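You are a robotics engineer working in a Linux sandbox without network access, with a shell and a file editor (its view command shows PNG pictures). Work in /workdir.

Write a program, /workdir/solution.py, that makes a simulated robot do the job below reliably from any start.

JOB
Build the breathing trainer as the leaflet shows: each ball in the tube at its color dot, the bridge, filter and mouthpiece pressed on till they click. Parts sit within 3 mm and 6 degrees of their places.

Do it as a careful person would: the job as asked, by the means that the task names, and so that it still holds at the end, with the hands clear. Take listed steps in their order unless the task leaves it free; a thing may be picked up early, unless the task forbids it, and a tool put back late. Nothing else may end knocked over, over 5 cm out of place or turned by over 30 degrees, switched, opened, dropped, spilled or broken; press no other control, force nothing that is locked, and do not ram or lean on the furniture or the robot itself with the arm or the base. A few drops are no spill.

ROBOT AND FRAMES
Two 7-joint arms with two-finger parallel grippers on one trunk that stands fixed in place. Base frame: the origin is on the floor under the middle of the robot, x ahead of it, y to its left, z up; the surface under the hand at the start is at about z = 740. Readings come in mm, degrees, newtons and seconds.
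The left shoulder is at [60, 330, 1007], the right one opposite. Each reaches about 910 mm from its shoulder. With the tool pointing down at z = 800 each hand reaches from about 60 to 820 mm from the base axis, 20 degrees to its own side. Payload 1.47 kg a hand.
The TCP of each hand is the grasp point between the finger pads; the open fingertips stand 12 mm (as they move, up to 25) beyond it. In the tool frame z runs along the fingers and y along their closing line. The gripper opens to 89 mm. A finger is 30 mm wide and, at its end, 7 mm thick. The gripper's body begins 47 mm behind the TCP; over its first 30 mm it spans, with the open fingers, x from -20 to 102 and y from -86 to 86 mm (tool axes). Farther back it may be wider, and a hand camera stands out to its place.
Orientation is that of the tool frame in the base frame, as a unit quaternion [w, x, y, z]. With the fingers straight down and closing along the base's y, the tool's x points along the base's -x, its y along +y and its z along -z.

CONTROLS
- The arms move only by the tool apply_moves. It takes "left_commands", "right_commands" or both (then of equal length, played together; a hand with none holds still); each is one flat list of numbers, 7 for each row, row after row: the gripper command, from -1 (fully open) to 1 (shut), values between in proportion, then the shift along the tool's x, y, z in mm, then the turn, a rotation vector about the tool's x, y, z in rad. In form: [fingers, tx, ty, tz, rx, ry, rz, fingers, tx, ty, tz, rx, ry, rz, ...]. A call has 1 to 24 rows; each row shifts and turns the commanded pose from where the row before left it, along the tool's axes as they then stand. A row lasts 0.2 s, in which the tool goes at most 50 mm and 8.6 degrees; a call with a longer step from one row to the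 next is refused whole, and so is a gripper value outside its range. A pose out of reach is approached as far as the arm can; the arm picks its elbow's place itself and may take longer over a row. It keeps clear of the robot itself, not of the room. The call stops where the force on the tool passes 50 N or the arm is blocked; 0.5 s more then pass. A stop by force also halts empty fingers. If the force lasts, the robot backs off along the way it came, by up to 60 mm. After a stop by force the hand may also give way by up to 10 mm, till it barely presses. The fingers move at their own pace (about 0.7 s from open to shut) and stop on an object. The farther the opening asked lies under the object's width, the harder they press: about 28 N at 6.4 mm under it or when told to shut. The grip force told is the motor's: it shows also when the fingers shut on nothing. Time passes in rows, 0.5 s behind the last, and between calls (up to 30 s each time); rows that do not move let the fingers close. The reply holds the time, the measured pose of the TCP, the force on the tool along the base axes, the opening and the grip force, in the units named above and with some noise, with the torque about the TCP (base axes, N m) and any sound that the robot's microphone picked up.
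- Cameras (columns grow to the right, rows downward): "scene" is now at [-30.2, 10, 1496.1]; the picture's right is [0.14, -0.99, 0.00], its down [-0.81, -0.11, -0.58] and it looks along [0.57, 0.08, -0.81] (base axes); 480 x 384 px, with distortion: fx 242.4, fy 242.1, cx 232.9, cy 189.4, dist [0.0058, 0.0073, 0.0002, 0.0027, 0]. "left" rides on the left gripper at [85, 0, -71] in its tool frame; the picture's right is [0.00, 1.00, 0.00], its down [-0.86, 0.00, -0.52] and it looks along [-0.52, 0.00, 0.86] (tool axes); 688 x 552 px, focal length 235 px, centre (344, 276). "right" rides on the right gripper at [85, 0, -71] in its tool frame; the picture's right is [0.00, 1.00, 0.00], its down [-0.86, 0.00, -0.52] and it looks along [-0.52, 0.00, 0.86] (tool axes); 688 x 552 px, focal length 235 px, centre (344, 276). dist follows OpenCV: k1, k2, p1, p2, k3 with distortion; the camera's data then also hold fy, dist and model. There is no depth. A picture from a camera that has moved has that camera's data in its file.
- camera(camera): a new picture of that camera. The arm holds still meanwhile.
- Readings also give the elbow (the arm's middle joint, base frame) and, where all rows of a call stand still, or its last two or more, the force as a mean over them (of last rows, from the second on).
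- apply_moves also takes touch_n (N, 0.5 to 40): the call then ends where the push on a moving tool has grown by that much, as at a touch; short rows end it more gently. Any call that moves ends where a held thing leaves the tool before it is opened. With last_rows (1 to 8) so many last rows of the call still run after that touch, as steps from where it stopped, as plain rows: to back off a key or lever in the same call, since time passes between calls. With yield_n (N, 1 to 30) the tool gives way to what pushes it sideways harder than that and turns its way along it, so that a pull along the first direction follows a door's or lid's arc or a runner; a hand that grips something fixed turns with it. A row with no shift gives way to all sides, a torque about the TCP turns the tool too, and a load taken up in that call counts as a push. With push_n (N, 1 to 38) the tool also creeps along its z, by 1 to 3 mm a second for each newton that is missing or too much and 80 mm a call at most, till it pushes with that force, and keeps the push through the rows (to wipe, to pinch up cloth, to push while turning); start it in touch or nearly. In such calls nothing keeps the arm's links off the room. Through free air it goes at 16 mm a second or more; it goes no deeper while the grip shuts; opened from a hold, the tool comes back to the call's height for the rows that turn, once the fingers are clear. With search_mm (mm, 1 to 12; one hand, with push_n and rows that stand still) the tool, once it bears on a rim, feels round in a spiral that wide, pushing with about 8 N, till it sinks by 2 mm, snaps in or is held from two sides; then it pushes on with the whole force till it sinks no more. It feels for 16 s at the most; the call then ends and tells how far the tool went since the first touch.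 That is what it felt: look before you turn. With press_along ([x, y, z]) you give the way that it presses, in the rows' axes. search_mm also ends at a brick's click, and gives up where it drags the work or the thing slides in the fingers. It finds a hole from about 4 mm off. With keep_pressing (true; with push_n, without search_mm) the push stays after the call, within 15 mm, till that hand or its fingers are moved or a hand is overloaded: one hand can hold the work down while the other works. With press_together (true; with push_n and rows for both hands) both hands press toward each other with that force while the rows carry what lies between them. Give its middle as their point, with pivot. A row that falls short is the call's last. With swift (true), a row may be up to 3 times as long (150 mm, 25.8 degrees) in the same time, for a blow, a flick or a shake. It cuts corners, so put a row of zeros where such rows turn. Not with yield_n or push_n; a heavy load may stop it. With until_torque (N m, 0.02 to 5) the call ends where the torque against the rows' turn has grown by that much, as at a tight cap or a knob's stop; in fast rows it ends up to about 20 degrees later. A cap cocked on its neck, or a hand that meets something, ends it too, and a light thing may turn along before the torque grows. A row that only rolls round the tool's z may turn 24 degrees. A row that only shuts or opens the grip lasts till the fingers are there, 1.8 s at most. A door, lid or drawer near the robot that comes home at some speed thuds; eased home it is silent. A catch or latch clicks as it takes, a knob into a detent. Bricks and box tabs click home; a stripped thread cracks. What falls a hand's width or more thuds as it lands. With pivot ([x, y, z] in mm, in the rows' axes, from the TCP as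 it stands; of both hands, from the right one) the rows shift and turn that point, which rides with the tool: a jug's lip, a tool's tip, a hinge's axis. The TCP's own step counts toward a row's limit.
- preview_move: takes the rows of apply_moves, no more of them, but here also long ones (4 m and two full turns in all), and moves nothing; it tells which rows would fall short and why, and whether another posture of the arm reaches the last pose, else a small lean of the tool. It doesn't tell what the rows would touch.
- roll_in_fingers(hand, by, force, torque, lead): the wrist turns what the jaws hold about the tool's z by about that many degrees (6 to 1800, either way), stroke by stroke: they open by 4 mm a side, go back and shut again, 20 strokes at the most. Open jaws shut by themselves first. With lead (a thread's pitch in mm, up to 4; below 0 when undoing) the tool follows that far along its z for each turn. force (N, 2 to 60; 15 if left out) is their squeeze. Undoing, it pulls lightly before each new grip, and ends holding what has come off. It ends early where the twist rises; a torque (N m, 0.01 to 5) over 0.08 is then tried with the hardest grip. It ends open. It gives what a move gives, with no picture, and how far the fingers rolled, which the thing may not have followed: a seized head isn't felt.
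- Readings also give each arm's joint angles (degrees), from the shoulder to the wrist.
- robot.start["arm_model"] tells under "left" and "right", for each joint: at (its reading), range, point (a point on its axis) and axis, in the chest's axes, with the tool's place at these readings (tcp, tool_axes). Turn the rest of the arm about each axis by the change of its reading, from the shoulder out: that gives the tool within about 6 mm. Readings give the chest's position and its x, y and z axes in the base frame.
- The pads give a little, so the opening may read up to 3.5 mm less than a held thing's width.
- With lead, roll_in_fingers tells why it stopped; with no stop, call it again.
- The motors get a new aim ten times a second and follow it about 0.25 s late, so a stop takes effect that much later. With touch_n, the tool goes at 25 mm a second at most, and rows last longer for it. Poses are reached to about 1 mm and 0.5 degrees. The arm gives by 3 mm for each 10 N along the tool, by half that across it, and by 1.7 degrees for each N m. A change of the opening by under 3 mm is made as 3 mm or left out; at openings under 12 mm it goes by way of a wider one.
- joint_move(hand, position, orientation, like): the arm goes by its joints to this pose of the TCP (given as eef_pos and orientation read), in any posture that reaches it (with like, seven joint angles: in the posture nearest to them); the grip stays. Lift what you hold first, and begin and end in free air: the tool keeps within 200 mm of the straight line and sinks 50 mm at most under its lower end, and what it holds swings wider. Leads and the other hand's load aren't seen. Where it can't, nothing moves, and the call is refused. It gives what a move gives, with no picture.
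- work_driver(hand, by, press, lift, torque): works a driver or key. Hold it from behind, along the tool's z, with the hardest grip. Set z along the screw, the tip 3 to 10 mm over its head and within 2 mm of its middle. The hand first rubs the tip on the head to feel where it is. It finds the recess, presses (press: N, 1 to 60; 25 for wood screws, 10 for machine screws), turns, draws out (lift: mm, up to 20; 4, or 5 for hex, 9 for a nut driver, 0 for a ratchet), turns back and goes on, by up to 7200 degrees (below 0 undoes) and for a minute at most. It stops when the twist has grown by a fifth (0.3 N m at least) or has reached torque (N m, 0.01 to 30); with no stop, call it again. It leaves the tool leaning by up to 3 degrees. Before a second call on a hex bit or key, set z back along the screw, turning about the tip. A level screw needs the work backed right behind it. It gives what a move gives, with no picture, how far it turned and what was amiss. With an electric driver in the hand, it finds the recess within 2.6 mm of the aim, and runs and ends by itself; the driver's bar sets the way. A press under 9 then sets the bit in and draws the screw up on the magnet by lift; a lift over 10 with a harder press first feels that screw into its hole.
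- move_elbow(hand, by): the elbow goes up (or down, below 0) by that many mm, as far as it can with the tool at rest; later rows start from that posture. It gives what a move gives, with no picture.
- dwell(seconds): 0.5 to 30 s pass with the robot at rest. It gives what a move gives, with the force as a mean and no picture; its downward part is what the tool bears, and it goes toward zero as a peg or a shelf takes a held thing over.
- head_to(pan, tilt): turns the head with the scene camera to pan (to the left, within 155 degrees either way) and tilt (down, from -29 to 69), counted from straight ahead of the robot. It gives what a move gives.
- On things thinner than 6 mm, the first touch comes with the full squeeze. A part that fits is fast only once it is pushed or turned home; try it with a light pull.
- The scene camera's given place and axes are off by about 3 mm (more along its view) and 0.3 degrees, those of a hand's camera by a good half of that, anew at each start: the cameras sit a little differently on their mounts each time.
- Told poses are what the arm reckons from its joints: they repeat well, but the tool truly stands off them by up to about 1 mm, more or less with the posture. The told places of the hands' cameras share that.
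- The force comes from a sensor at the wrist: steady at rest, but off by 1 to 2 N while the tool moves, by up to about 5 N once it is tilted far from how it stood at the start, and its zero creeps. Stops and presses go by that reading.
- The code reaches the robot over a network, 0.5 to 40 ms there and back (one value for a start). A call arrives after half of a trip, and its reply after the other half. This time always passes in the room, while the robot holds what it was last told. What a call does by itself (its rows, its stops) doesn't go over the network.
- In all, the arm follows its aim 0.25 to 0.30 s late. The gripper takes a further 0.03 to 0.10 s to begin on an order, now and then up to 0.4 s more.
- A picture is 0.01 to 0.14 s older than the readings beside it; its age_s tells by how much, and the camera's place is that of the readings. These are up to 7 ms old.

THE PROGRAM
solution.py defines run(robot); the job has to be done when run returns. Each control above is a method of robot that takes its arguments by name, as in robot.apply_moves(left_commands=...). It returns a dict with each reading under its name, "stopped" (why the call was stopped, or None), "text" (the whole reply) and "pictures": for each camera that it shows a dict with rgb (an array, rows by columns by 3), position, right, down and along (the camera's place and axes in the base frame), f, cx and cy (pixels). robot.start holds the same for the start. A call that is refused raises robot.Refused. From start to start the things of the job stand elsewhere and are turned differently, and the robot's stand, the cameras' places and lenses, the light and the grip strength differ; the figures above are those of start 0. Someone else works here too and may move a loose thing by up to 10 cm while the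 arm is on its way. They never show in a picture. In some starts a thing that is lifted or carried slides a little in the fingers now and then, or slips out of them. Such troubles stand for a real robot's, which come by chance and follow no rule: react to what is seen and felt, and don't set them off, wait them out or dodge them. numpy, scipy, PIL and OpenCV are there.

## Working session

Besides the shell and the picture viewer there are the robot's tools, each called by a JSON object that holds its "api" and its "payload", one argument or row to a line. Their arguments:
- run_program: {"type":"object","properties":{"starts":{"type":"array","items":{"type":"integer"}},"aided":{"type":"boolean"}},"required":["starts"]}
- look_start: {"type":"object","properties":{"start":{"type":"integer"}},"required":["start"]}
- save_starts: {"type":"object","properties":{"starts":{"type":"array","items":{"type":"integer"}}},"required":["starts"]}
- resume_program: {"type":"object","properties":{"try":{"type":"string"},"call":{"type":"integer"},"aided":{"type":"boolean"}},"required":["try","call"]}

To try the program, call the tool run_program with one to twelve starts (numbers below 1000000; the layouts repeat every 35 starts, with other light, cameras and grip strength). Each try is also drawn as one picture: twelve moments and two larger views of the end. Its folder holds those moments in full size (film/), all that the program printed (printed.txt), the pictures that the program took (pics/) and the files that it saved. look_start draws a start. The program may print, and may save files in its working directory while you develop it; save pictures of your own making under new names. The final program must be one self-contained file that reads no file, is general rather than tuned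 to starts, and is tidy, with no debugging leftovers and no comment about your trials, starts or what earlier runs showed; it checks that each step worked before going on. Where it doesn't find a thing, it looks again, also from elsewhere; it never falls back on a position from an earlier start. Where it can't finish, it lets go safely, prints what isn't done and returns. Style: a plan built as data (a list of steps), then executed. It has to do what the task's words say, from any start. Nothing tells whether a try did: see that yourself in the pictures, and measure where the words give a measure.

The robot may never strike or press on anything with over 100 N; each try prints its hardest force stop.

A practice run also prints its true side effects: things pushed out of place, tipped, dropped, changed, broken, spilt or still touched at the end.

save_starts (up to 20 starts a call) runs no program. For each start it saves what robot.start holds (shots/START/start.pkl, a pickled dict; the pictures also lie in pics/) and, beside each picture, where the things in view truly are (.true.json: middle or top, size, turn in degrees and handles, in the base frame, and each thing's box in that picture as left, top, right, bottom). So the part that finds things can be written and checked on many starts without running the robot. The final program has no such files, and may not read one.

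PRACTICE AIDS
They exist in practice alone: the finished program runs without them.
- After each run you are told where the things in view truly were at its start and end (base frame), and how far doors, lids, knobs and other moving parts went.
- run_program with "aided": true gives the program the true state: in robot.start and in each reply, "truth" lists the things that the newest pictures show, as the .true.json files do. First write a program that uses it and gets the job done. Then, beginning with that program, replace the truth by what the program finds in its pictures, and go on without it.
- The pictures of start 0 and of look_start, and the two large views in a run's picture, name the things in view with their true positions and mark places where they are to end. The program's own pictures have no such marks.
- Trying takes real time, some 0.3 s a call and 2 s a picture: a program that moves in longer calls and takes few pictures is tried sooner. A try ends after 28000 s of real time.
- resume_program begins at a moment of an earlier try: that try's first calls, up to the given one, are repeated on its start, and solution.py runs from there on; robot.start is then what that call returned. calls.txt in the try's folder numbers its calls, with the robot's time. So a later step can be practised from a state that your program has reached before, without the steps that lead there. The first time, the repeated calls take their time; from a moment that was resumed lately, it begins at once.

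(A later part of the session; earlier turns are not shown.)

```bash
cd /workdir && cat dev/p1_head.py dev/p2_vision.py
```

```text
"""Build the breathing trainer: tubes, balls, bridge, filter, mouthpiece.

Lengths are in mm, angles in degrees, forces in newtons, places in the base frame.
"""
import math
from collections import Counter, namedtuple
from contextlib import suppress
from dataclasses import dataclass
from functools import lru_cache, partial
from itertools import permutations, product

import cv2
import numpy as np
from scipy.spatial import cKDTree
from scipy.spatial.transform import Rotation

UP = np.array([0.0, 0.0, 1.0])


class Setback(Exception):
    """A step went wrong in a way that a fresh look and another try may mend."""


# ------------------------------------------------------------------ geometry

def vec(*values):
    return np.array(values, float)


def unit(v):
    return v / np.linalg.norm(v, axis=-1, keepdims=True)


def wrap(angle, period=360.0):
    return (angle + period / 2) % period - period / 2


def bearing(v):
    return math.degrees(math.atan2(v[1], v[0]))


def turn(yaw, pitch=0.0):
    """The rotation that pitches about y and then yaws about z."""
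    return Rotation.from_euler('yz', [pitch, yaw], degrees=True).as_matrix()


def upper_hull(xs, ys):
    """The indices of the points on which a string drawn over them all would rest."""
    kept = []
    for i, (x, y) in enumerate(zip(xs, ys)):
        while len(kept) > 1 and ys[kept[-1]] < np.interp(xs[kept[-1]], (xs[kept[-2]], x), (ys[kept[-2]], y)) + 0.1:
            kept.pop()
        kept.append(i)
    return kept


class Frame(namedtuple('Frame', 'origin axes')):
    """Where a thing is. A part's origin is the middle of its foot, its z leads to its top."""

    def to_world(self, points):
        return np.asarray(points, float) @ self.axes.T + self.origin

    def to_local(self, points):
        return (np.asarray(points, float) - self.origin) @ self.axes

    def times(self, other):
        return Frame(self.to_world(other.origin), self.axes @ other.axes)

    def inverse(self):
        return Frame(-self.origin @ self.axes, self.axes.T)

    @property
    def yaw(self):
        return bearing(self.axes[:, 1]) - 90

    @property
    def lean(self):
        return math.degrees(math.acos(np.clip(self.axes[2, 2], -1, 1)))


class Pose(namedtuple('Pose', 'point yaw tilt')):
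    """A tool pose with a level closing line. The camera looks toward yaw, and a
    positive tilt swings the fingers that way, too, which lowers the camera."""

    @property
    def frame(self):
        return Frame(self.point, turn(self.yaw, 180 - self.tilt))

    def shifted(self, by):
        return self._replace(point=self.point + by)

    def at_height(self, z):
        return self._replace(point=vec(*self.point[:2], z))

    def toward(self, other, share):
        return Pose(*(a + (b - a) * share for a, b in zip(self, other)))


def tilt_for(up):
    """The tool's tilt at which this direction of the tool frame points up."""
    return math.degrees(math.atan2(-up[0], -up[2]))


# ------------------------------------------------------------------ pictures

Colour = namedtuple('Colour', 'hue spread faint full strongest', defaults=(9,))
COLOURS = {
    'red': Colour(-151, 22, 0.35, 0.8),
    'yellow': Colour(156, 13, 0.35, 0.7),
    'green': Colour(90, 25, 0.2, 0.55),
    'blue': Colour(-16, 28, 0.12, 0.35),
    'teal': Colour(9, 15, 0.08, 0.24, 0.8),
}
SHARP, SOFT = 0.0, 1.8      # blur of the cues in pixels: for measuring, for searching


def ramp(value, low, high):
    return np.clip((value - low) / (high - low), 0, 1)


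def blur(image, sigma):
    return cv2.GaussianBlur(image, (0, 0), sigma) if sigma else image


def slope(image, dx, dy):
    return cv2.Sobel(image, -1, dx, dy, scale=1 / 8 if dx + dy == 1 else 1 / 4)


def without_cast(rgb):
    """The picture with its greys made grey."""
    rgb = rgb.astype(np.float32)
    top = rgb.max(2)
    greys = rgb[(top > 60) & (top < 250) & (rgb.min(2) > 0.6 * top)]
    if not len(greys):
        return rgb
    return rgb / np.median(greys / greys.mean(1, keepdims=True), axis=0)


class View:
    """A picture, the frame of its camera (x right, y down) and maps of cues drawn from it.

    A plain cue tells how well a pixel fits a colour. The cues 'edge' and 'line' have
    a direction, kept as the cosine and sine of twice the angle of their normal.
    """

    def __init__(self, picture, origin):
        self.camera = Frame(np.asarray(origin, float), np.array(
            [picture['right'], picture['down'], picture['along']], float).T)
        self.focal = vec(picture['f'], picture.get('fy', picture['f']))
        self.centre = vec(picture['cx'], picture['cy']) - 0.5
        rgb = picture['rgb']
        if 'dist' in picture:
            lens = np.diag([*self.focal, 1])
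            lens[:2, 2] = self.centre
            rgb = cv2.undistort(rgb, lens, np.array(picture['dist'], float))
        self.rgb = without_cast(rgb)
        self.clear = np.ones(rgb.shape[:2], np.float32)
        self.maps = {}

    def pixels(self, seen):
        """Pixels of points given in the camera's frame."""
        uv = seen[..., :2] / np.maximum(seen[..., 2:], 1) * self.focal + self.centre
        return np.clip(uv, -1e4, 1e4).astype(np.float32)

    def project(self, points):
        return self.pixels(self.camera.to_local(points))

    def hide(self, points):
        """Leave out what lies behind the hull of these points."""
        hull = cv2.convexHull(self.project(points).round().astype(np.int32))
        cv2.fillConvexPoly(self.clear, hull, 0)
        cv2.polylines(self.clear, [hull], True, 0, 5)

    @staticmethod
    def sample(image, uv):
        flat = uv.reshape(-1, 2)
        rows = np.concatenate([flat, np.zeros((-len(flat) % 1024, 2), np.float32)])
        values = cv2.remap(image, rows.reshape(-1, 1024, 2), None, cv2.INTER_LINEAR)
        return values.reshape(len(rows), -1)[:len(flat)].reshape(uv.shape[:-1] + image.shape[2:])

    def cue(self, name, sigma=SHARP):
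        if (name, sigma) not in self.maps:
            if sigma:
                image = blur(self.cue(name), sigma)
                image = image * sigma if image.ndim == 3 else image
            elif name in COLOURS:
                image = self._colour(COLOURS[name])
            else:
                image = getattr(self, '_' + name)()
            self.maps[name, sigma] = image.astype(np.float32)
        return self.maps[name, sigma]

    def _chroma(self):
        red, green, blue = cv2.split(blur(self.rgb, 0.6))
        grey = (red + green + blue) / 3 + 8
        return np.dstack([(blue - red) / grey, 1.15 * (green - (red + blue) / 2) / grey])

    def _tint(self):
        return np.linalg.norm(self.cue('chroma'), axis=2)

    def _light(self):
        return np.log(self.rgb.mean(2) + 12)

    def _colour(self, colour):
        chroma = self.cue('chroma')
        off = wrap(np.degrees(np.arctan2(chroma[..., 1], chroma[..., 0])) - colour.hue)
        tint = self.cue('tint')
        strength = ramp(tint, colour.faint, colour.full) - ramp(tint, colour.strongest, colour.strongest + 0.2)
        return strength * np.exp(-(off / colour.spread) ** 4)

    def _warm(self):
        return self.cue('red') + self.cue('yellow') + self.cue('green')

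    def _white(self):
        light = self.cue('light')
        return ramp(light - blur(light, 14), -0.1, 0.2) * ramp(self.cue('tint'), 0.25, 0.15)

    def _black(self):
        return ramp(self.rgb.max(2), 110, 50)

    def _busy(self):
        """Where the picture shows anything but bare table or board."""
        light = blur(self.cue('light'), 1.0)
        detail = abs(light - blur(light, 2.0))
        rough = (detail > 0.008 + 3 * np.median(detail)).astype(np.uint8)
        rough = cv2.morphologyEx(rough, cv2.MORPH_CLOSE, cv2.getStructuringElement(cv2.MORPH_ELLIPSE, (13, 13)))
        return np.maximum(rough, self.cue('tint') > 0.25)

    def _edge(self):
        image = blur(self.rgb, 0.6)
        gx, gy = slope(image, 1, 0), slope(image, 0, 1)
        xx, yy, xy = (gx * gx).mean(2), (gy * gy).mean(2), (gx * gy).mean(2)
        return self._levelled(xx - yy, 2 * xy, xx + yy, 4.0 ** 2)

    def _line(self, width=1.0):
        image = blur(self.cue('light'), 0.7 * width)
        xx, yy, xy = slope(image, 2, 0), slope(image, 0, 2), slope(image, 1, 1)
        spread = np.hypot(xx - yy, 2 * xy) + 1e-6
        flank = np.hypot(slope(image, 1, 0), slope(image, 0, 1)) / width
        trough = np.clip(np.minimum(xx + yy, spread) - 0.5 * flank, 0, None)
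        return self._levelled((xx - yy) / spread * trough, 2 * xy / spread * trough, trough, 0.03 / width ** 2)

    def _band(self):
        return self._line(2.5)

    @staticmethod
    def _levelled(cosine, sine, strength, noise):
        """Scale a directed cue so that faint and strong marks count nearly alike."""
        level = blur(cv2.dilate(strength, np.ones((5, 5), np.uint8)), 1.5) + noise
        return np.dstack([cosine / level, sine / level])


# ------------------------------------------------------------------ shapes and their matching

Marks = namedtuple('Marks', 'cue weight points tangents faces radii')


def marks(cue, weight, points, tangents=0, faces=0, radii=0):
    """Points of a thing where a cue should show (or, with a weight below 0, should not).

    A point shows when one of its two faces looks at the camera. One with radii lies on
    an axis and is swung out to the outline of the oval with these radii round it.
    """
    points = np.array(points, float).reshape(-1, 3)
    n = len(points)
    return Marks(cue, np.full(n, weight / n), points, np.zeros((n, 3)) + tangents,
                 np.zeros((n, 2, 3)) + faces, np.zeros((n, 2)) + radii)


def rim_faces(out, show):
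    """The two faces by which a rim shows; out is the normal of its wall."""
    level = np.zeros_like(out)
    return np.stack({'always': (level, level),
                     'near': (out, out),
                     'far': (-out, -out),
                     'top': (out, level + UP),
                     'bottom': (out, level - UP),
                     'hole': (level + UP, level + UP),
                     'overhung': (out - 0.9 * UP, out - 0.9 * UP)}[show], -2)


def ring(cue, weight, radius, z, show='always', at=(0, 0), count=20):
    """A circle or an oval round z."""
    angle = (np.arange(count) + 0.5) * 2 * np.pi / count
    out = np.stack([np.cos(angle), np.sin(angle), 0 * angle], 1)
    scale = np.append(np.zeros(2) + radius, 0)
    return marks(cue, weight, out * scale + (*at, z), np.cross(UP, out) * scale, rim_faces(out, show))


def flanks(cue, weight, radius, low, high, at=(0, 0), count=6):
    """The two outlines of a round or oval wall."""
    points = [(*at, z) for z in np.linspace(low, high, count) for _ in range(2)]
    return marks(cue, weight, points, UP, radii=np.tile([[1], [-1]], (count, 1)) * radius)


def stroke(cue, weight, start, end, count=6, faces=0):
    return marks(cue, weight, np.linspace(start, end, count), vec(*end) - start, faces)


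def outline(cue, weight, half, z, show='always', gap=14):
    """The four sides of a rectangle round z."""
    sides = []
    for out in np.array([(1, 0, 0), (0, 1, 0), (-1, 0, 0), (0, -1, 0)], float):
        middle, reach = out * (*half, 0) + z * UP, np.cross(UP, out) * (*half, 0) * 0.85
        count = max(4, round(2 * np.linalg.norm(reach) / gap))
        sides.append(stroke(cue, weight / 4, middle - reach, middle + reach, count, rim_faces(out, show)))
    return sides


class Shape:
    """All the marks of a thing. A spherical one turns its z to whichever camera sees it."""

    def __init__(self, *groups, spherical=False):
        self.spherical = spherical
        self.cues = np.concatenate([[g.cue] * len(g.points) for g in groups])
        self.weight, self.points, self.tangents, self.faces, self.radii = (
            np.concatenate(column).astype(np.float32) for column in list(zip(*groups))[1:])

    def placed(self, view, origins, axes):
        """Pixels, directions and visibility of the marks, for each of many placings."""
        if self.spherical:
            z = unit(view.camera.origin - origins)
            x = unit(np.cross(view.camera.axes[:, 1], z))
            axes = np.stack([x, np.cross(z, x), z], -1)
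        eye = np.einsum('ni,nij->nj', view.camera.origin - origins, axes).astype(np.float32)
        points = np.tile(self.points, (len(eye), 1, 1))
        shown = np.ones(points.shape[:2], bool)
        swung = self.radii[:, 0] != 0
        if swung.any():
            radii = self.radii[swung]
            toward = (eye[:, None, :2] - self.points[swung, :2]) / abs(radii)
            far = np.linalg.norm(toward, axis=-1, keepdims=True).clip(1, None)
            aside = toward[..., ::-1] * (-1, 1) * np.sign(radii) * np.sqrt(far ** 2 - 1)
            points[:, swung, :2] += (toward + aside) / far ** 2 * abs(radii)
            shown[:, swung] = far[..., 0] > 1.5
        facing = [eye @ f.T >= (f * self.points).sum(1) for f in self.faces.swapaxes(0, 1)]
        to_camera = (axes.swapaxes(1, 2) @ view.camera.axes).astype(np.float32)
        seen = points @ to_camera + view.camera.to_local(origins).astype(np.float32)[:, None]
        along = self.tangents @ to_camera
        run = along[..., :2] * seen[..., 2:] - seen[..., :2] * along[..., 2:]
        uv = view.pixels(seen)
        return uv, run, (shown & (facing[0] | facing[1])) * view.sample(view.clear, uv)

    def evidence(self, view, origins, axes, sigma):
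        """What speaks for each placing in one view, and the most that could; glimpses count less."""
        uv, run, shown = self.placed(view, origins, axes)
        answer = np.zeros(shown.shape, np.float32)
        for cue in set(self.cues):
            own = self.cues == cue
            value = view.sample(view.cue(cue, sigma), uv[:, own])
            if value.ndim == 3:
                x, y = run[:, own, 0], run[:, own, 1]
                value = (value[..., 0] * (y * y - x * x) - value[..., 1] * 2 * x * y) / (x * x + y * y + 1e-6)
            answer[:, own] = value
        most = shown @ self.weight.clip(0, None)
        return np.array([(answer * shown) @ self.weight, most]) * ramp(most, 0.1, 0.6)

    def score(self, views, origins, axes, sigma=SHARP):
        """How well the views show the thing at each placing: 0 not at all, 1 perfectly."""
        return np.concatenate([
            self.verdict([self.evidence(view, origins[i:i + 4000], axes[i:i + 4000], sigma) for view in views])
            for i in range(0, len(origins), 4000)])

    def rate(self, views, frame):
        """The score of one placing, allowing for the views to disagree a little."""
        slack = np.array(list(product(np.linspace(-1.6, 1.6, 5), repeat=2)))
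        axes = np.tile(frame.axes, (len(slack), 1, 1))
        tables = [self.evidence(view, frame.origin + slack @ view.camera.axes.T[:2], axes, SHARP) for view in views]
        return float(self.verdict([table[:, table[0].argmax()] for table in tables]))

    @staticmethod
    def verdict(evidence):
        got, most = np.sum(evidence, axis=0)
        return got / np.maximum(most + 0.05, 0.75 * min(len(evidence), 2))


Match = namedtuple('Match', 'frame score')


def fit(shape, views, guess, leeway, axes=np.eye(3), pivot=(0, 0, 0), trust=0.004, rough=True):
    """Improve a guess by sampling ever closer round the best placings.

    leeway holds how far the guess may be off: three shifts along the given axes and
    three turns about them, at the thing's point pivot. trust draws the fit to the guess.
    """
    leeway = np.array(leeway, float)
    free = leeway > 0
    hub = guess.to_world(pivot)

    def placings(samples):
        steps = np.zeros((len(samples), 6))
        steps[:, free] = samples * leeway[free]
        turned = Rotation.from_rotvec(steps[:, 3:] @ axes.T, degrees=True).as_matrix() @ guess.axes
        return hub + steps[:, :3] @ axes.T - turned @ vec(*pivot), turned

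    chance = np.random.default_rng(0)
    mean, spread = np.zeros(free.sum()), np.eye(free.sum())
    for sigma in [SOFT] * 4 * rough + [SHARP] * (4 + len(mean)):
        samples = chance.multivariate_normal(mean, spread, 50 * len(mean))
        samples[0] = mean
        merit = shape.score(views, *placings(samples), sigma) - trust * (samples ** 2).sum(1)
        best = samples[np.argsort(-merit)[:7 * len(mean)]]
        shares = np.linspace(1, 0.2, len(best))
        mean = np.average(best, axis=0, weights=shares)
        spread = 0.8 * np.cov(best.T, aweights=shares).reshape(spread.shape) + 0.2 * spread
    frame = Frame(*(each[0] for each in placings(mean[None])))
    return Match(frame, shape.rate(views, frame))
```

```bash
cd /workdir && cat dev/p3_shapes.py dev/p4_ground.py
```

```text
# ------------------------------------------------------------------ the robot's hand

FULL_OPENING = 88.7
CAMERA_MOUNT = Frame(vec(85, 0, -71), turn(0, -31.1) @ turn(90))


def fingertip_reach(opening):
    """How far the fingertips stand beyond the TCP."""
    return math.sqrt(55 ** 2 - (opening / 2 - 8.9) ** 2) - 30.0


def block(first, second, gap=7):
    """Points that fill the body between two rectangles (z, x from, x to, y from, y to)."""
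    points = []
    for z, *sides in np.linspace(first, second, 2 + int(abs(first[0] - second[0]) / gap)):
        xs, ys = (np.linspace(a, b, 2 + int(abs(b - a) / gap)) for a, b in (sides[:2], sides[2:]))
        points += [(x, y, z) for x in xs for y in ys]
    return np.array(points)


@lru_cache
def hand_blocks(opening):
    """The hand in the tool frame: what its camera sees of it, and the rest."""
    tip, pad = fingertip_reach(opening), opening / 2
    finger = [block((tip, -15, 15, pad, pad + 8), (tip - 37, -15, 15, pad, pad + 8), 4),
              block((tip - 15, -13, 13, pad + 7, pad + 14), (tip - 48, -13, 13, pad + 7, pad + 14)),
              block((tip - 42, -18, 18, pad + 4, pad + 17), (-70, -18, 18, pad + 4, pad + 42))]
    in_sight = finger + [part * (1, -1, 1) for part in finger]
    in_sight.append(block((-47, -20, 20, -52, 52), (-80, -30, 30, -52, 52), 10))
    return in_sight, [block((-80, -58, 35, -52, 52), (-150, -58, 40, -45, 45), 14),
                      block((-150, -48, 48, -48, 48), (-290, -55, 55, -55, 55), 24),
                      block((-74, 85, 102, -25, 25), (-97, 30, 113, -25, 25), 10)]


def open_fingers():
    """The outlines of the fully open fingers, by which a hand's camera is gauged."""
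    groups = []
    for side in (1, -1):
        pad = side * FULL_OPENING / 2
        groups += [
            stroke('edge', 0.12, (15, pad + side * 3, 10.65), (15, pad + side * 6.5, 10.65), 4),
            stroke('edge', 0.1, (15, pad + side * 8.2, 9), (15, pad + side * 8.2, -1)),
            stroke('edge', 0.1, (12, pad, 9.4), (-11, pad, 9.4)),
            stroke('edge', 0.1, (-13.15, pad, 6), (-13.15, pad, -18)),
            stroke('black', 0.1, (15, pad + side * 4, 7), (15, pad + side * 4, -18))]
    return Shape(*groups)


FINGERS = open_fingers()


# ------------------------------------------------------------------ the kit

TABLE_Z, BOARD_Z = 740.0, 749.0
BOARD_HALF = (135, 260)
DOT_X, SOCKET_X = -10, 20           # in the base's frame: x away from its front, y to its left
SLOTS = (17, -17, -51)              # y of the three dots and sockets, from the column on
COLUMN, PORT = (20, 51), (-24, 51)
PLATE_HALF, PLATE_Z, SOCKET_Z, PORT_Z, COLUMN_Z = (44, 76), 15.5, 24.0, 28.5, 121.0
BALL_COLOURS = ('red', 'yellow', 'green')
LEAFLET_HALF, LEAFLET_RISE, LEAFLET_LEAN = 210, 306, 30


def base_shape():
    groups = [*outline('edge', 0.16, (43.7, 75.5), 14.7, 'far'), *outline('blue', 0.15, (39, 71), PLATE_Z, gap=25),
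              *outline('blue', -0.25, (54, 86), 0, 'near', gap=25),
              ring('edge', 0.06, 7.5, PORT_Z, at=PORT, count=12), flanks('blue', 0.08, 9, 50, 115, COLUMN)]
    for y in SLOTS:
        groups += [ring('edge', 0.13, 5.8, PLATE_Z, at=(DOT_X, y), count=16),
                   ring('warm', 0.07, 2.5, PLATE_Z, at=(DOT_X, y), count=4),
                   ring('edge', 0.03, 15.25, SOCKET_Z, at=(SOCKET_X, y), count=12)]
    return Shape(*groups)


def tube_shape():
    return Shape(ring('line', 0.1, 14, 2, count=24), ring('edge', 0.12, 14, 0.3, count=24),
                 ring('line', 0.14, 14, 103, count=24), ring('edge', 0.18, 14, 104.7, count=24),
                 ring('band', 0.1, 14, 103, count=16), flanks('band', 0.07, 12.5, 8, 97, count=8),
                 *[ring('line', 0.05, 14, z, count=12) for z in (26.25, 52.5, 78.75)],
                 flanks('edge', 0.22, 14.15, 8, 97, count=8),
                 flanks('edge', -0.08, 14.2, -34, -16, count=3), flanks('edge', -0.08, 14.2, 121, 139, count=3))


def lying_tube_shape():
    return Shape(*[ring(cue, 0.13, 14, z, count=24) for cue in ('line', 'band') for z in (2, 103)],
                 *[ring('line', 0.09, 14, z, count=16) for z in (26.25, 52.5, 78.75)],
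                 flanks('line', 0.07, 13.75, 8, 97, count=8), flanks('edge', 0.14, 14.2, 8, 97, count=8),
                 flanks('edge', -0.07, 14.2, -34, -16, count=3), flanks('edge', -0.07, 14.2, 121, 139, count=3))


def ball_shape(colour):
    return Shape(ring('edge', 0.4, 11, 0), ring(colour, 0.3, 8.5, 0, count=10),
                 ring(colour, 0.3, 4, 0, count=5), ring(colour, -0.7, 14.5, 0, count=12), spherical=True)


def bridge_shape():
    return Shape(*outline('edge', 0.45, (16, 68), 18.8, 'far', 8), *outline('edge', 0.7, (16, 68), 11.5, 'near', 8),
                 *outline('edge', -0.25, (18.7, 70.7), 11.5, 'near', 8),
                 *outline('blue', 0.4, (11, 63), 19), *outline('blue', -0.5, (27, 79), 15))


def filter_shape():
    return Shape(ring('edge', 0.22, 23.2, 24.1, 'far', count=32),
                 *[ring('edge', 0.1, 23.1, z, 'near', count=32) for z in (16.1, 19, 20.9, 24.1)],
                 ring('edge', 0.2, 7.6, 39), flanks('edge', 0.06, 10.4, 28, 36, count=4),
                 ring('edge', 0.12, 10.4, 26, 'near'), ring('edge', 0.25, 13.5, 0, 'overhung'),
                 ring('white', 0.25, 18, 25, count=12), ring('white', -0.15, 31, 20, count=16))


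def mouthpiece_shape():
    tip = (8.5, 13.6)
    return Shape(flanks('edge', 0.12, 14, 2, 15, count=4), flanks('edge', 0.14, 12.3, 24, 54),
                 flanks('edge', 0.12, tip, 62, 83, count=5),
                 ring('edge', 0.12, 13.7, 0.3, 'bottom'), ring('edge', 0.1, 13.7, 16.3, 'near'),
                 ring('edge', 0.06, tip, 58.5, 'near'), ring('edge', 0.12, tip, 85.2, 'top'),
                 ring('edge', 0.16, (6.55, 10.2), 85.2, 'hole', count=24),
                 flanks('teal', 0.2, 7, 22, 52), flanks('teal', 0.12, 9, 5, 13, count=3),
                 flanks('teal', -0.2, 18, 5, 52), stroke('teal', -0.15, (0, 0, 70), (0, 0, 82), 3),
                 stroke('white', 0.06, (0, 0, 66), (0, 0, 80), 3))


def board_shape():
    inner, outer = np.subtract(BOARD_HALF, 9), np.add(BOARD_HALF, 14)
    return Shape(*outline('edge', 0.5, BOARD_HALF, 0, gap=20), *outline('white', 0.5, outer, -5, gap=30),
                 *outline('white', -0.5, inner, 0, gap=30))


def leaflet_shape():
    """The leaflet by its blue prints; its origin is the middle of its lower edge."""
    def on_face(spots):
        return [(0, y, rise) for y, rise in spots] @ turn(0, LEAFLET_LEAN).T
    prints = [(y + dy, rise) for dy in (-22, 0, 22) for y, rise in (
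        (150, 170), (50, 170), (-50, 170), (-148, 167), (150, 33), (50, 33), (-50, 44), (-150, 85))]
    gaps = [(y, rise) for y in (-200, -100, 0, 100, 200) for rise in (20, 80, 145, 215)]
    gaps += [(y, rise) for y in (-150, -50, 50, 150) for rise in (8, 140)]
    return Shape(marks('blue', 1, on_face(prints + [(170, 210), (-60, 106), (-150, 230), (-175, 52)])),
                 marks('blue', -1, on_face(gaps)))


def rod(radius, low, high, at=(0, 0)):
    points = block((low, -radius, radius, -radius, radius), (high, -radius, radius, -radius, radius), 1.9)
    return points[np.hypot(*points[:, :2].T) <= radius + 0.3] + (*at, 0)


def slab(half, low, high):
    sides = (-half[0], half[0], -half[1], half[1])
    return block((low, *sides), (high, *sides), 1.9)


def sphere(radius):
    points = rod(radius, -radius, radius)
    return points[np.linalg.norm(points, axis=1) <= radius + 0.3]


def yaws(period, step):
    return tuple(range(-period // 2, period // 2, step))


# One way to rest: the looks and the pitch, how high the thing's middle then is, the yaws that
# look different, the leeway of a fit (along, across, up; roll, pitch, yaw), the least true score.
Rest = namedtuple('Rest', 'shape pitch height yaws leeway sure')
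ROUND = (0,)

# One way to take an upright thing: its width there, the height of that place on it, how far
# from the fingertips that lies, and the tool's tilt.
Grip = namedtuple('Grip', 'width height bite tilt', defaults=(0,))


@dataclass(frozen=True, eq=False)
class Thing:
    name: str
    rests: tuple            # the upright one first
    colour: str = None      # what its middle looks like
    length: float = 0
    body: np.ndarray = None
    grips: tuple = ()       # the best one first
    waists: tuple = ()      # where to take it when it lies: width, distance from its foot

    @property
    def square(self):
        """Whether its yaw matters; the fingers then close along its x."""
        return self.rests[0].yaws is not ROUND

    @property
    def shape(self):
        return self.rests[0].shape

    @property
    def middle(self):
        return vec(0, 0, self.length / 2)

    def rest_at(self, frame):
        return min(self.rests, key=lambda rest: abs(rest.pitch - frame.lean))

    def lies(self, frame):
        return self.rest_at(frame).pitch > 0

    def shown_by(self, match):
        return match.score > self.rest_at(match.frame).sure


BOARD = Thing('board', (Rest(board_shape(), 0, 9, yaws(40, 4), (8, 8, 0, 0, 0, 2), 0.3),))
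LEAFLET = Thing('leaflet', (Rest(leaflet_shape(), 0, 0, yaws(90, 6), (8, 8, 0, 0, 0, 3), 0.45),))
BASE = Thing('base', (Rest(base_shape(), 0, 0, yaws(360, 12), (3, 3, 0, 0, 0, 2), 0.45),), 'blue',
             body=np.vstack([slab(PLATE_HALF, 0, PLATE_Z), rod(14, 0, COLUMN_Z, COLUMN), rod(11, 0, PORT_Z, PORT),
                             *[rod(17, 0, SOCKET_Z, (SOCKET_X, y)) for y in SLOTS]]))
TUBE = Thing('tube', (Rest(tube_shape(), 0, 52.5, ROUND, (2, 2, 0, 0, 0, 0), 0.18),
                      Rest(lying_tube_shape(), 90, 14, yaws(180, 12), (2, 2, 2, 0, 2, 3), 0.22)),
             None, 105, rod(14, 0, 105), (Grip(28, 92, 13),), ((28, 55), (28, 72), (28, 88), (28, 25)))
BRIDGE = Thing('bridge', (Rest(bridge_shape(), 0, 10.5, yaws(180, 12), (3, 3, 0, 0, 0, 3), 0.5),),
               'blue', 21, slab((16, 68), 0, 21), (Grip(32, 15, 10),))
FILTER = Thing('filter', (Rest(filter_shape(), 0, 19.5, ROUND, (3, 3, 0, 0, 0, 0), 0.45),), None, 39,
               np.vstack([rod(13.5, 0, 15), rod(23, 15, 25), rod(11, 25, 39)]),
               (Grip(46, 20, 11.5, 22), Grip(22, 33.5, 4.5, 10)))
MOUTHPIECE = Thing('mouthpiece', (Rest(mouthpiece_shape(), 0, 42.5, yaws(180, 45), (2, 2, 0, 0, 0, 25), 0.35),
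                                  Rest(mouthpiece_shape(), 90, 14, yaws(360, 15), (3, 3, 3, 45, 5, 5), 0.38)),
                   'teal', 85, np.vstack([rod(13.5, 0, 17), rod(12, 17, 85)]),
                   (Grip(17, 72, 12),), ((24, 37), (24, 47), (27, 9)))
BALLS = {colour: Thing(f'{colour} ball', (Rest(ball_shape(colour), 0, 11, ROUND, (3, 3, 0, 0, 0, 0), 0.52),),
                       colour, 0, sphere(11), (Grip(22, 0, 8), Grip(22, 0, 5)))
         for colour in BALL_COLOURS}


def refit(thing, views, frame, scale=1.0):
    """Fit a resting thing anew, near where it was."""
    rest = thing.rest_at(frame)
    heading = bearing(frame.axes[:, 2]) if rest.pitch else frame.yaw
    return fit(rest.shape, views, frame, vec(*rest.leeway) * scale, turn(heading), thing.middle)


def search(thing, rest, views, spots, most=2):
    """The best separate matches of a thing that rests on one of these spots, best first."""
    hubs = spots.reshape(-1, 3) + rest.height * UP
    if thing.colour:
        shown = [(view.sample(view.cue(thing.colour, SOFT), uv), view.sample(view.clear, uv))
                 for view in views for uv in [view.project(hubs)]]
        hubs = hubs[sum(fits * clear for fits, clear in shown) > 0.25 * sum(clear for _, clear in shown)]
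    if not len(hubs):
        return []
    hubs, headings = np.repeat(hubs, len(rest.yaws), axis=0), np.tile(vec(*rest.yaws), len(hubs))
    chance = np.random.default_rng(0)
    for keep, jitter in ((60, 1.0), (30, 0.5), (most, 0.0)):
        angles = np.stack([np.full_like(headings, rest.pitch), headings], 1)
        axes = Rotation.from_euler('yz', angles, degrees=True).as_matrix()
        origins = hubs - axes @ thing.middle
        order, best = np.argsort(-rest.shape.score(views, origins, axes, SOFT)), []
        while len(order) and len(best) < keep:
            best.append(order[0])
            order = order[np.linalg.norm(hubs[order] - hubs[order[0]], axis=1) > (6 if jitter else 20)]
        steps = chance.normal(size=(len(best) * 60, 4)) * jitter * (*rest.leeway[:2], 0, rest.leeway[5])
        hubs, headings = np.repeat(hubs[best], 60, 0) + steps[:, :3], np.repeat(headings[best], 60) + steps[:, 3]
    matches = [refit(thing, views, Frame(origins[i], axes[i])) for i in best]
    matches = [refit(thing, views, match.frame) if rest.pitch and thing.shown_by(match) else match
               for match in matches]
    return sorted(matches, key=lambda match: -match.score)


# ------------------------------------------------------------------ the table

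def lattice(centre, half, step, z):
    xs, ys = (np.arange(c - h, c + h, step) for c, h in zip(centre, half))
    return np.stack(np.meshgrid(xs, ys, [z], indexing='ij'), -1)[:, :, 0].astype(float)


class Ground:
    """The table round the board as a grid of cells: its height, and where it was seen bare."""

    CELL, HALF, AHEAD = 2.0, (290, 520), 80

    def __init__(self, board, leaflet):
        self.floor = lattice(board.origin + (self.AHEAD, 0, 0), self.HALF, self.CELL, TABLE_Z)
        self.on_board = (abs(board.to_local(self.floor)[..., :2]) <= BOARD_HALF).all(-1)
        self.floor[self.on_board, 2] = BOARD_Z
        self.fixed = self.floor[..., 2].astype(np.float32)
        if leaflet:
            depth, across = np.moveaxis(leaflet.to_local(self.floor)[..., :2], -1, 0)
            under = (depth > -2) & (depth < 200) & (abs(across) < LEAFLET_HALF + 4)
            rise = (depth + 5) / math.tan(math.radians(LEAFLET_LEAN))
            self.fixed[under] = TABLE_Z + rise[under].clip(0, 270)
        self.bare = np.zeros(self.fixed.shape, bool)

    def cells(self, points):
        index = np.rint((points[..., :2] - self.floor[0, 0, :2]) / self.CELL).astype(int)
        return tuple(np.moveaxis(index.clip(0, np.subtract(self.fixed.shape, 1)), -1, 0))

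    def disc(self, radius):
        size = 2 * round(radius / self.CELL) + 1
        return cv2.getStructuringElement(cv2.MORPH_ELLIPSE, (size, size))

    def grown(self, cells, radius):
        return cv2.dilate(cells.astype(np.uint8), self.disc(radius)) > 0

    def learn(self, view):
        uv = view.project(self.floor + 5 * UP)
        self.bare |= (view.sample(view.clear, uv) > 0.9) & (view.sample(view.cue('busy'), uv) < 0.3)

    def spots(self, step):
        """The places on the floor where something may be."""
        taken = self.grown(~self.bare, 4) & (self.fixed <= BOARD_Z)
        return self.floor[::step, ::step][taken[::step, ::step]]


class Terrain:
    """How high the known things stand on the ground, and how high unknown ones may."""

    PEG_HEIGHT, CUP_HEIGHT = 13, 36

    def __init__(self, ground, bodies, tallest_unseen, spared=None):
        self.ground, self.spreads = ground, {}
        known = ground.fixed.copy()
        for body in bodies:
            np.maximum.at(known, ground.cells(body), body[:, 2])
        unknown = ~ground.bare
        if spared is not None:
            own = np.zeros_like(unknown)
            own[ground.cells(spared)] = True
            unknown &= ~ground.grown(own, 5)
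        unknown = cv2.morphologyEx(unknown.astype(np.uint8), cv2.MORPH_OPEN, ground.disc(4))
        clutter = np.where(ground.on_board, self.PEG_HEIGHT, self.CUP_HEIGHT).clip(tallest_unseen, None)
        guess = ground.floor[..., 2] + unknown * clutter
        self.heights = {True: known, False: np.maximum(known, guess).astype(np.float32)}

    def depths(self, points, margin, known=False):
        """How deep each point is under the top of whatever stands within the margin of it."""
        if (margin, known) not in self.spreads:
            self.spreads[margin, known] = cv2.dilate(self.heights[known], self.ground.disc(margin))
        return self.spreads[margin, known][self.ground.cells(points)] - points[..., 2]

    def risk(self, points):
        """0 for points well clear of everything, over 100 for points in a known thing."""
        near = sum(weight * (self.depths(points, margin, True).max() > -1)
                   for margin, weight in ((0, 100), (2, 12), (4, 6), (8, 3), (14, 1)))
        return near + sum(weight * math.sqrt((self.depths(points, margin) > -1).sum())
                          for margin, weight in ((0, 1.5), (4, 0.5)))
```

```bash
cd /workdir && cat dev/p5_arm.py dev/p6_plan.py
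```

```text
# ------------------------------------------------------------------ an arm

@lru_cache
def hand_points(opening):
    in_sight, rest = hand_blocks(round(opening))
    return np.vstack(in_sight + rest)


class Arm:
    """Moves one hand through poses, and keeps track of the pose last asked of it."""

    HOME_JOINTS = [-6, -38, 0, 135, 0, 83, -126]
    ROW_SHIFT, ROW_TURN, ROWS = 40, 8, 24
    WRIST_BEHIND, WRIST_ASIDE = 247, 76

    def __init__(self, robot, name):
        self.robot, self.name, self.reply = robot, name, robot.start
        self.side = 1 if name == 'left' else -1
        self.shoulder = vec(60, 330 * self.side, 1007)
        self.home = Pose(vec(350, 360 * self.side, 1050), 60 * self.side, 0)
        self.aim, self.asked = self.home, self.home.frame
        self.opening = FULL_OPENING
        self.lens = None        # where the camera truly sits on the tool
        self.sounds = ''

    def call(self, control, **arguments):
        self.reply = control(**arguments)
        self.sounds += ' '.join(line for line in self.reply['text'].splitlines() if line.startswith('heard'))

    def reading(self, name):
        return np.array(self.reply[f'{self.name}_{name}'])

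    @property
    def width(self):
        return float(self.reading('width'))

    @property
    def tool(self):
        axes = Rotation.from_quat(self.reading('orientation'), scalar_first=True).as_matrix()
        return Frame(self.reading('eef_pos'), axes)

    def posed(self, point, yaw, tilt=0):
        """A pose with its yaw counted so that the wrist needn't turn through its stop."""
        outward = bearing(point - self.shoulder)
        return Pose(point, outward + self.side * (self.side * (yaw - outward) % 360), tilt)

    def stretch(self, pose):
        """How far from the shoulder the wrist has to be."""
        x, y, z = pose.frame.to_local(self.shoulder)
        return math.hypot(z + self.WRIST_BEHIND, math.hypot(x, y) - self.WRIST_ASIDE)

    def ceiling(self, pose, wish):
        """The wished height, or the nearest one below it at which this pose is in easy reach."""
        heights = np.arange(wish, pose.point[2], -10)
        return next((z for z in heights if self.stretch(pose.at_height(z)) < 615), pose.point[2])

    def strain(self, pose):
        """A cost for poses near the end of the arm's reach or the wrist's stop, or far from the usual yaw."""
        turned, stretch = self.side * (pose.yaw - bearing(pose.point - self.shoulder)), self.stretch(pose)
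        return abs(turned - 90) / 90 + max(0, stretch - 580) / 8 + 100 * (not 22 < turned < 335 or stretch > 640)

    def rows(self, path, shift, swing):
        rows, pose, frame = [], self.aim, self.asked
        for goal in path:
            count = max(1, math.ceil(np.linalg.norm(goal.point - pose.point) / shift),
                        math.ceil(math.hypot(goal.yaw - pose.yaw, goal.tilt - pose.tilt) / swing))
            for i in range(1, count + 1):
                waypoint = pose.toward(goal, i / count)
                step, frame = frame.inverse().times(waypoint.frame), waypoint.frame
                rows.append((waypoint, [1 - 2 * self.opening / FULL_OPENING, *step.origin,
                                        *Rotation.from_matrix(step.axes).as_rotvec()]))
            pose = goal
        return rows

    def commands(self, rows):
        return {self.name + '_commands': [float(value) for _, row in rows for value in row]}

    def reaches(self, *path):
        rows = self.rows(path, 1000, 50)
        if len(rows) > self.ROWS:
            return False
        try:
            return 'every row is in reach' in self.robot.preview_move(**self.commands(rows))['text']
        except self.robot.Refused:
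            return False

    def take_as_asked(self, tool):
        """Count the moves to come from where the tool truly is."""
        yaw = self.aim.yaw + wrap(tool.yaw - self.aim.yaw)
        self.aim, self.asked = Pose(tool.origin, yaw, tilt_for(tool.axes[2])), tool

    def play(self, path, shift, **options):
        """Go through the poses; tell why the arm stopped, if it did."""
        rows = self.rows(path, shift, self.ROW_TURN)
        for i in range(0, len(rows), self.ROWS):
            part = rows[i:i + self.ROWS]
            self.call(self.robot.apply_moves, **self.commands(part), **options)
            self.aim, self.asked = part[-1][0], part[-1][0].frame
            if self.reply['stopped']:
                self.aim = min((pose for pose, _ in part), key=lambda pose: (
                    np.linalg.norm(pose.point - self.tool.origin) + abs(wrap(pose.yaw - self.tool.yaw))))
                self.take_as_asked(self.tool)
                return self.reply['stopped']
        return None

    def move(self, *path, shift=ROW_SHIFT):
        stopped = self.play(path, shift)
        if stopped:
            raise Setback(f'the {self.name} arm stopped: {stopped}')
        if np.linalg.norm(self.tool.origin - self.aim.point) > 6:
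            self.take_as_asked(self.tool)
            raise Setback(f'the {self.name} arm fell short')

    def feel(self, goal, force, shift=5):
        """Move until the tool touches something; tell whether it did."""
        return bool(self.play([goal], shift, touch_n=force))

    def set_fingers(self, opening):
        self.opening = opening
        self.play([self.aim], self.ROW_SHIFT)

    def rest(self):
        """Stand still; give the force on the tool."""
        self.call(self.robot.dwell, seconds=0.5)
        return self.reading('force')

    def go_home(self):
        frame = self.home.frame
        self.call(self.robot.joint_move, hand=self.name, position=frame.origin.tolist(), like=self.HOME_JOINTS,
                  orientation=Rotation.from_matrix(frame.axes).as_quat(scalar_first=True).tolist())
        self.aim, self.asked = self.home, frame

    def snapshot(self):
        """A picture taken at rest, and the tool's frame in it."""
        self.rest()
        picture = self.robot.camera(camera=self.name)['pictures'][self.name]
        axes = np.array([picture['right'], picture['down'], picture['along']]).T @ CAMERA_MOUNT.axes.T
        self.take_as_asked(Frame(self.reading('eef_pos'), Rotation.from_matrix(axes).as_matrix()))
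        return picture, self.asked

    def gauge_camera(self, snapshots):
        """Find where the camera sits from where the open fingers show in its pictures."""
        axes = dict(zip(('right', 'down', 'along'), CAMERA_MOUNT.axes.T))
        views = [View({**picture, **axes}, CAMERA_MOUNT.origin) for picture, _ in snapshots]
        match = fit(FINGERS, views, Frame(np.zeros(3), np.eye(3)), (2, 2, 2, 0, 0, 0))
        self.lens = CAMERA_MOUNT.origin - match.frame.origin

    def view(self, snapshot):
        picture, tool = snapshot
        view = View(picture, tool.to_world(self.lens))
        for part in hand_blocks(round(self.width))[0]:
            view.hide(tool.to_world(part))
        return view

    def look(self):
        return self.view(self.snapshot())


# ------------------------------------------------------------------ grasps

# A hold names a place on a thing, the tool's yaw and tilt, and the place's spot on the pads.
Hold = namedtuple('Hold', 'cost frame width height yaw tilt shift bite')
# held: the thing's frame in the tool's; contact: where the pads touch it, in the tool's frame.
Grasp = namedtuple('Grasp', 'cost pose opening width held contact')


def upright_holds(thing, frame):
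    headings = (frame.yaw + 90, frame.yaw - 90) if thing.square else range(0, 360, 15)
    for (rank, grip), yaw in product(enumerate(thing.grips), headings):
        for shift in (0,) if grip.tilt else (0, 4, -4, 8, -8):
            yield Hold(14 * rank + 0.7 * abs(shift), frame, grip.width, grip.height, yaw, grip.tilt, shift, grip.bite)


def lying_holds(thing, frame):
    """The hand slants toward one end, so that a quarter turn of it can stand the thing up."""
    for toward, (width, along), slant, side, depth in product(
            (1, -1), thing.waists, (55, 45, 35, 25, 17, 9, 0), (1, -1), (11, 8.5, 4)):
        end = frame.times(Frame(thing.length * UP, turn(0, 180))) if thing is TUBE and toward < 0 else frame
        sine, cosine = math.sin(math.radians(slant)), math.cos(math.radians(slant))
        shift = max(0, 15 - depth / (2 * sine)) if slant else 0
        yield Hold(abs(slant - 38) / 10 + (11 - depth) ** 1.5, end, width, along, bearing(-side * toward * frame.axes[:, 2]),
                   side * slant, side * shift, (depth - (15 - shift) * sine) / cosine)


def carrying(held, point, place, yaw, upright=True):
    """The tool pose with this yaw that brings a point of a held thing, upright or level, to a place."""
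    axis = held.axes[:, 2]
    pose = Pose(np.zeros(3), yaw, tilt_for(axis if upright else np.cross((0, np.sign(axis[0]), 0), axis)))
    return pose.shifted(place - pose.frame.to_world(held.to_world(point)))


def can_stand(held, width):
    """Whether the hand keeps off the floor when it stands the held thing upright."""
    origin = np.zeros(3)
    return carrying(held, origin, origin, 0).frame.to_world(hand_points(width))[:, 2].min() > 12


def grasps(arm, thing, frame, terrain):
    """The grasps that keep the hand off all known things, best first."""
    lying, found = thing.lies(frame), []
    for hold in (lying_holds if lying else upright_holds)(thing, frame):
        contact = vec(hold.shift, 0, fingertip_reach(hold.width) - hold.bite)
        point = hold.frame.to_world(hold.height * UP) - turn(hold.yaw, 180 - hold.tilt) @ contact
        pose = arm.posed(point, hold.yaw, hold.tilt)
        held = pose.frame.inverse().times(hold.frame)
        cost = hold.cost + arm.strain(pose) + (30 if lying and not can_stand(held, hold.width) else 0)
        for gap, toll in ((8, 0), (4, 2.5)):
            points = np.vstack([hand_points(hold.width + 2 * gap), hand_points(hold.width)])
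            risk = terrain.risk(pose.frame.to_world(points))
            found.append(Grasp(cost + toll + risk, pose, hold.width + 2 * gap, hold.width, held, contact))
    return sorted((grasp for grasp in found if grasp.cost < 100), key=lambda grasp: grasp.cost)


# ------------------------------------------------------------------ the plan

# seat: where the part's origin belongs, in the base's frame; entry: its height where it first
# meets what takes it; stances: tool yaws to choose from, each with the offset from the entry at
# which the hand's camera sees both the part and its seat; action: the method of Job that brings
# it home; host: the step whose part takes it, if the base does not.
Step = namedtuple('Step', 'name thing seat entry stances action host', defaults=(None,))


def make_plan(dot_colours):
    """The leaflet's steps, in its order."""
    slots = list(zip(SLOTS, dot_colours))
    tubes = [Step(f'tube at the {colour} dot', TUBE, (SOCKET_X, y, PLATE_Z), SOCKET_Z,
                  [(90, (-70, 0, 14)), (90, (35, 0, 14))], 'set_in') for y, colour in slots]
    balls = [Step(f'{colour} ball in its tube', BALLS[colour], (SOCKET_X, y, PLATE_Z + 11), 132,
                  [(yaw, (-35, 0, 14)) for yaw in (0, 30, -30)], 'drop_in') for y, colour in slots]
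    bridge = Step('bridge on the tubes', BRIDGE, (SOCKET_X, 0, 113.5), COLUMN_Z,
                  [(90, (-80, 70, 14)), (-90, (-80, -70, 14))], 'press_on')
    air_filter = Step('filter on the port', FILTER, (*PORT, 16), PORT_Z,
                      [(yaw, (-5, 0, 45)) for yaw in (0, 15, -15)], 'press_on')
    mouthpiece = Step('mouthpiece on the filter', MOUTHPIECE, (*PORT, 42.5), 55,
                      [(90, (-35, 0, 14)), (-90, (-35, 0, 14))], 'press_on', air_filter)
    return [*tubes, *balls, bridge, air_filter, mouthpiece]
```

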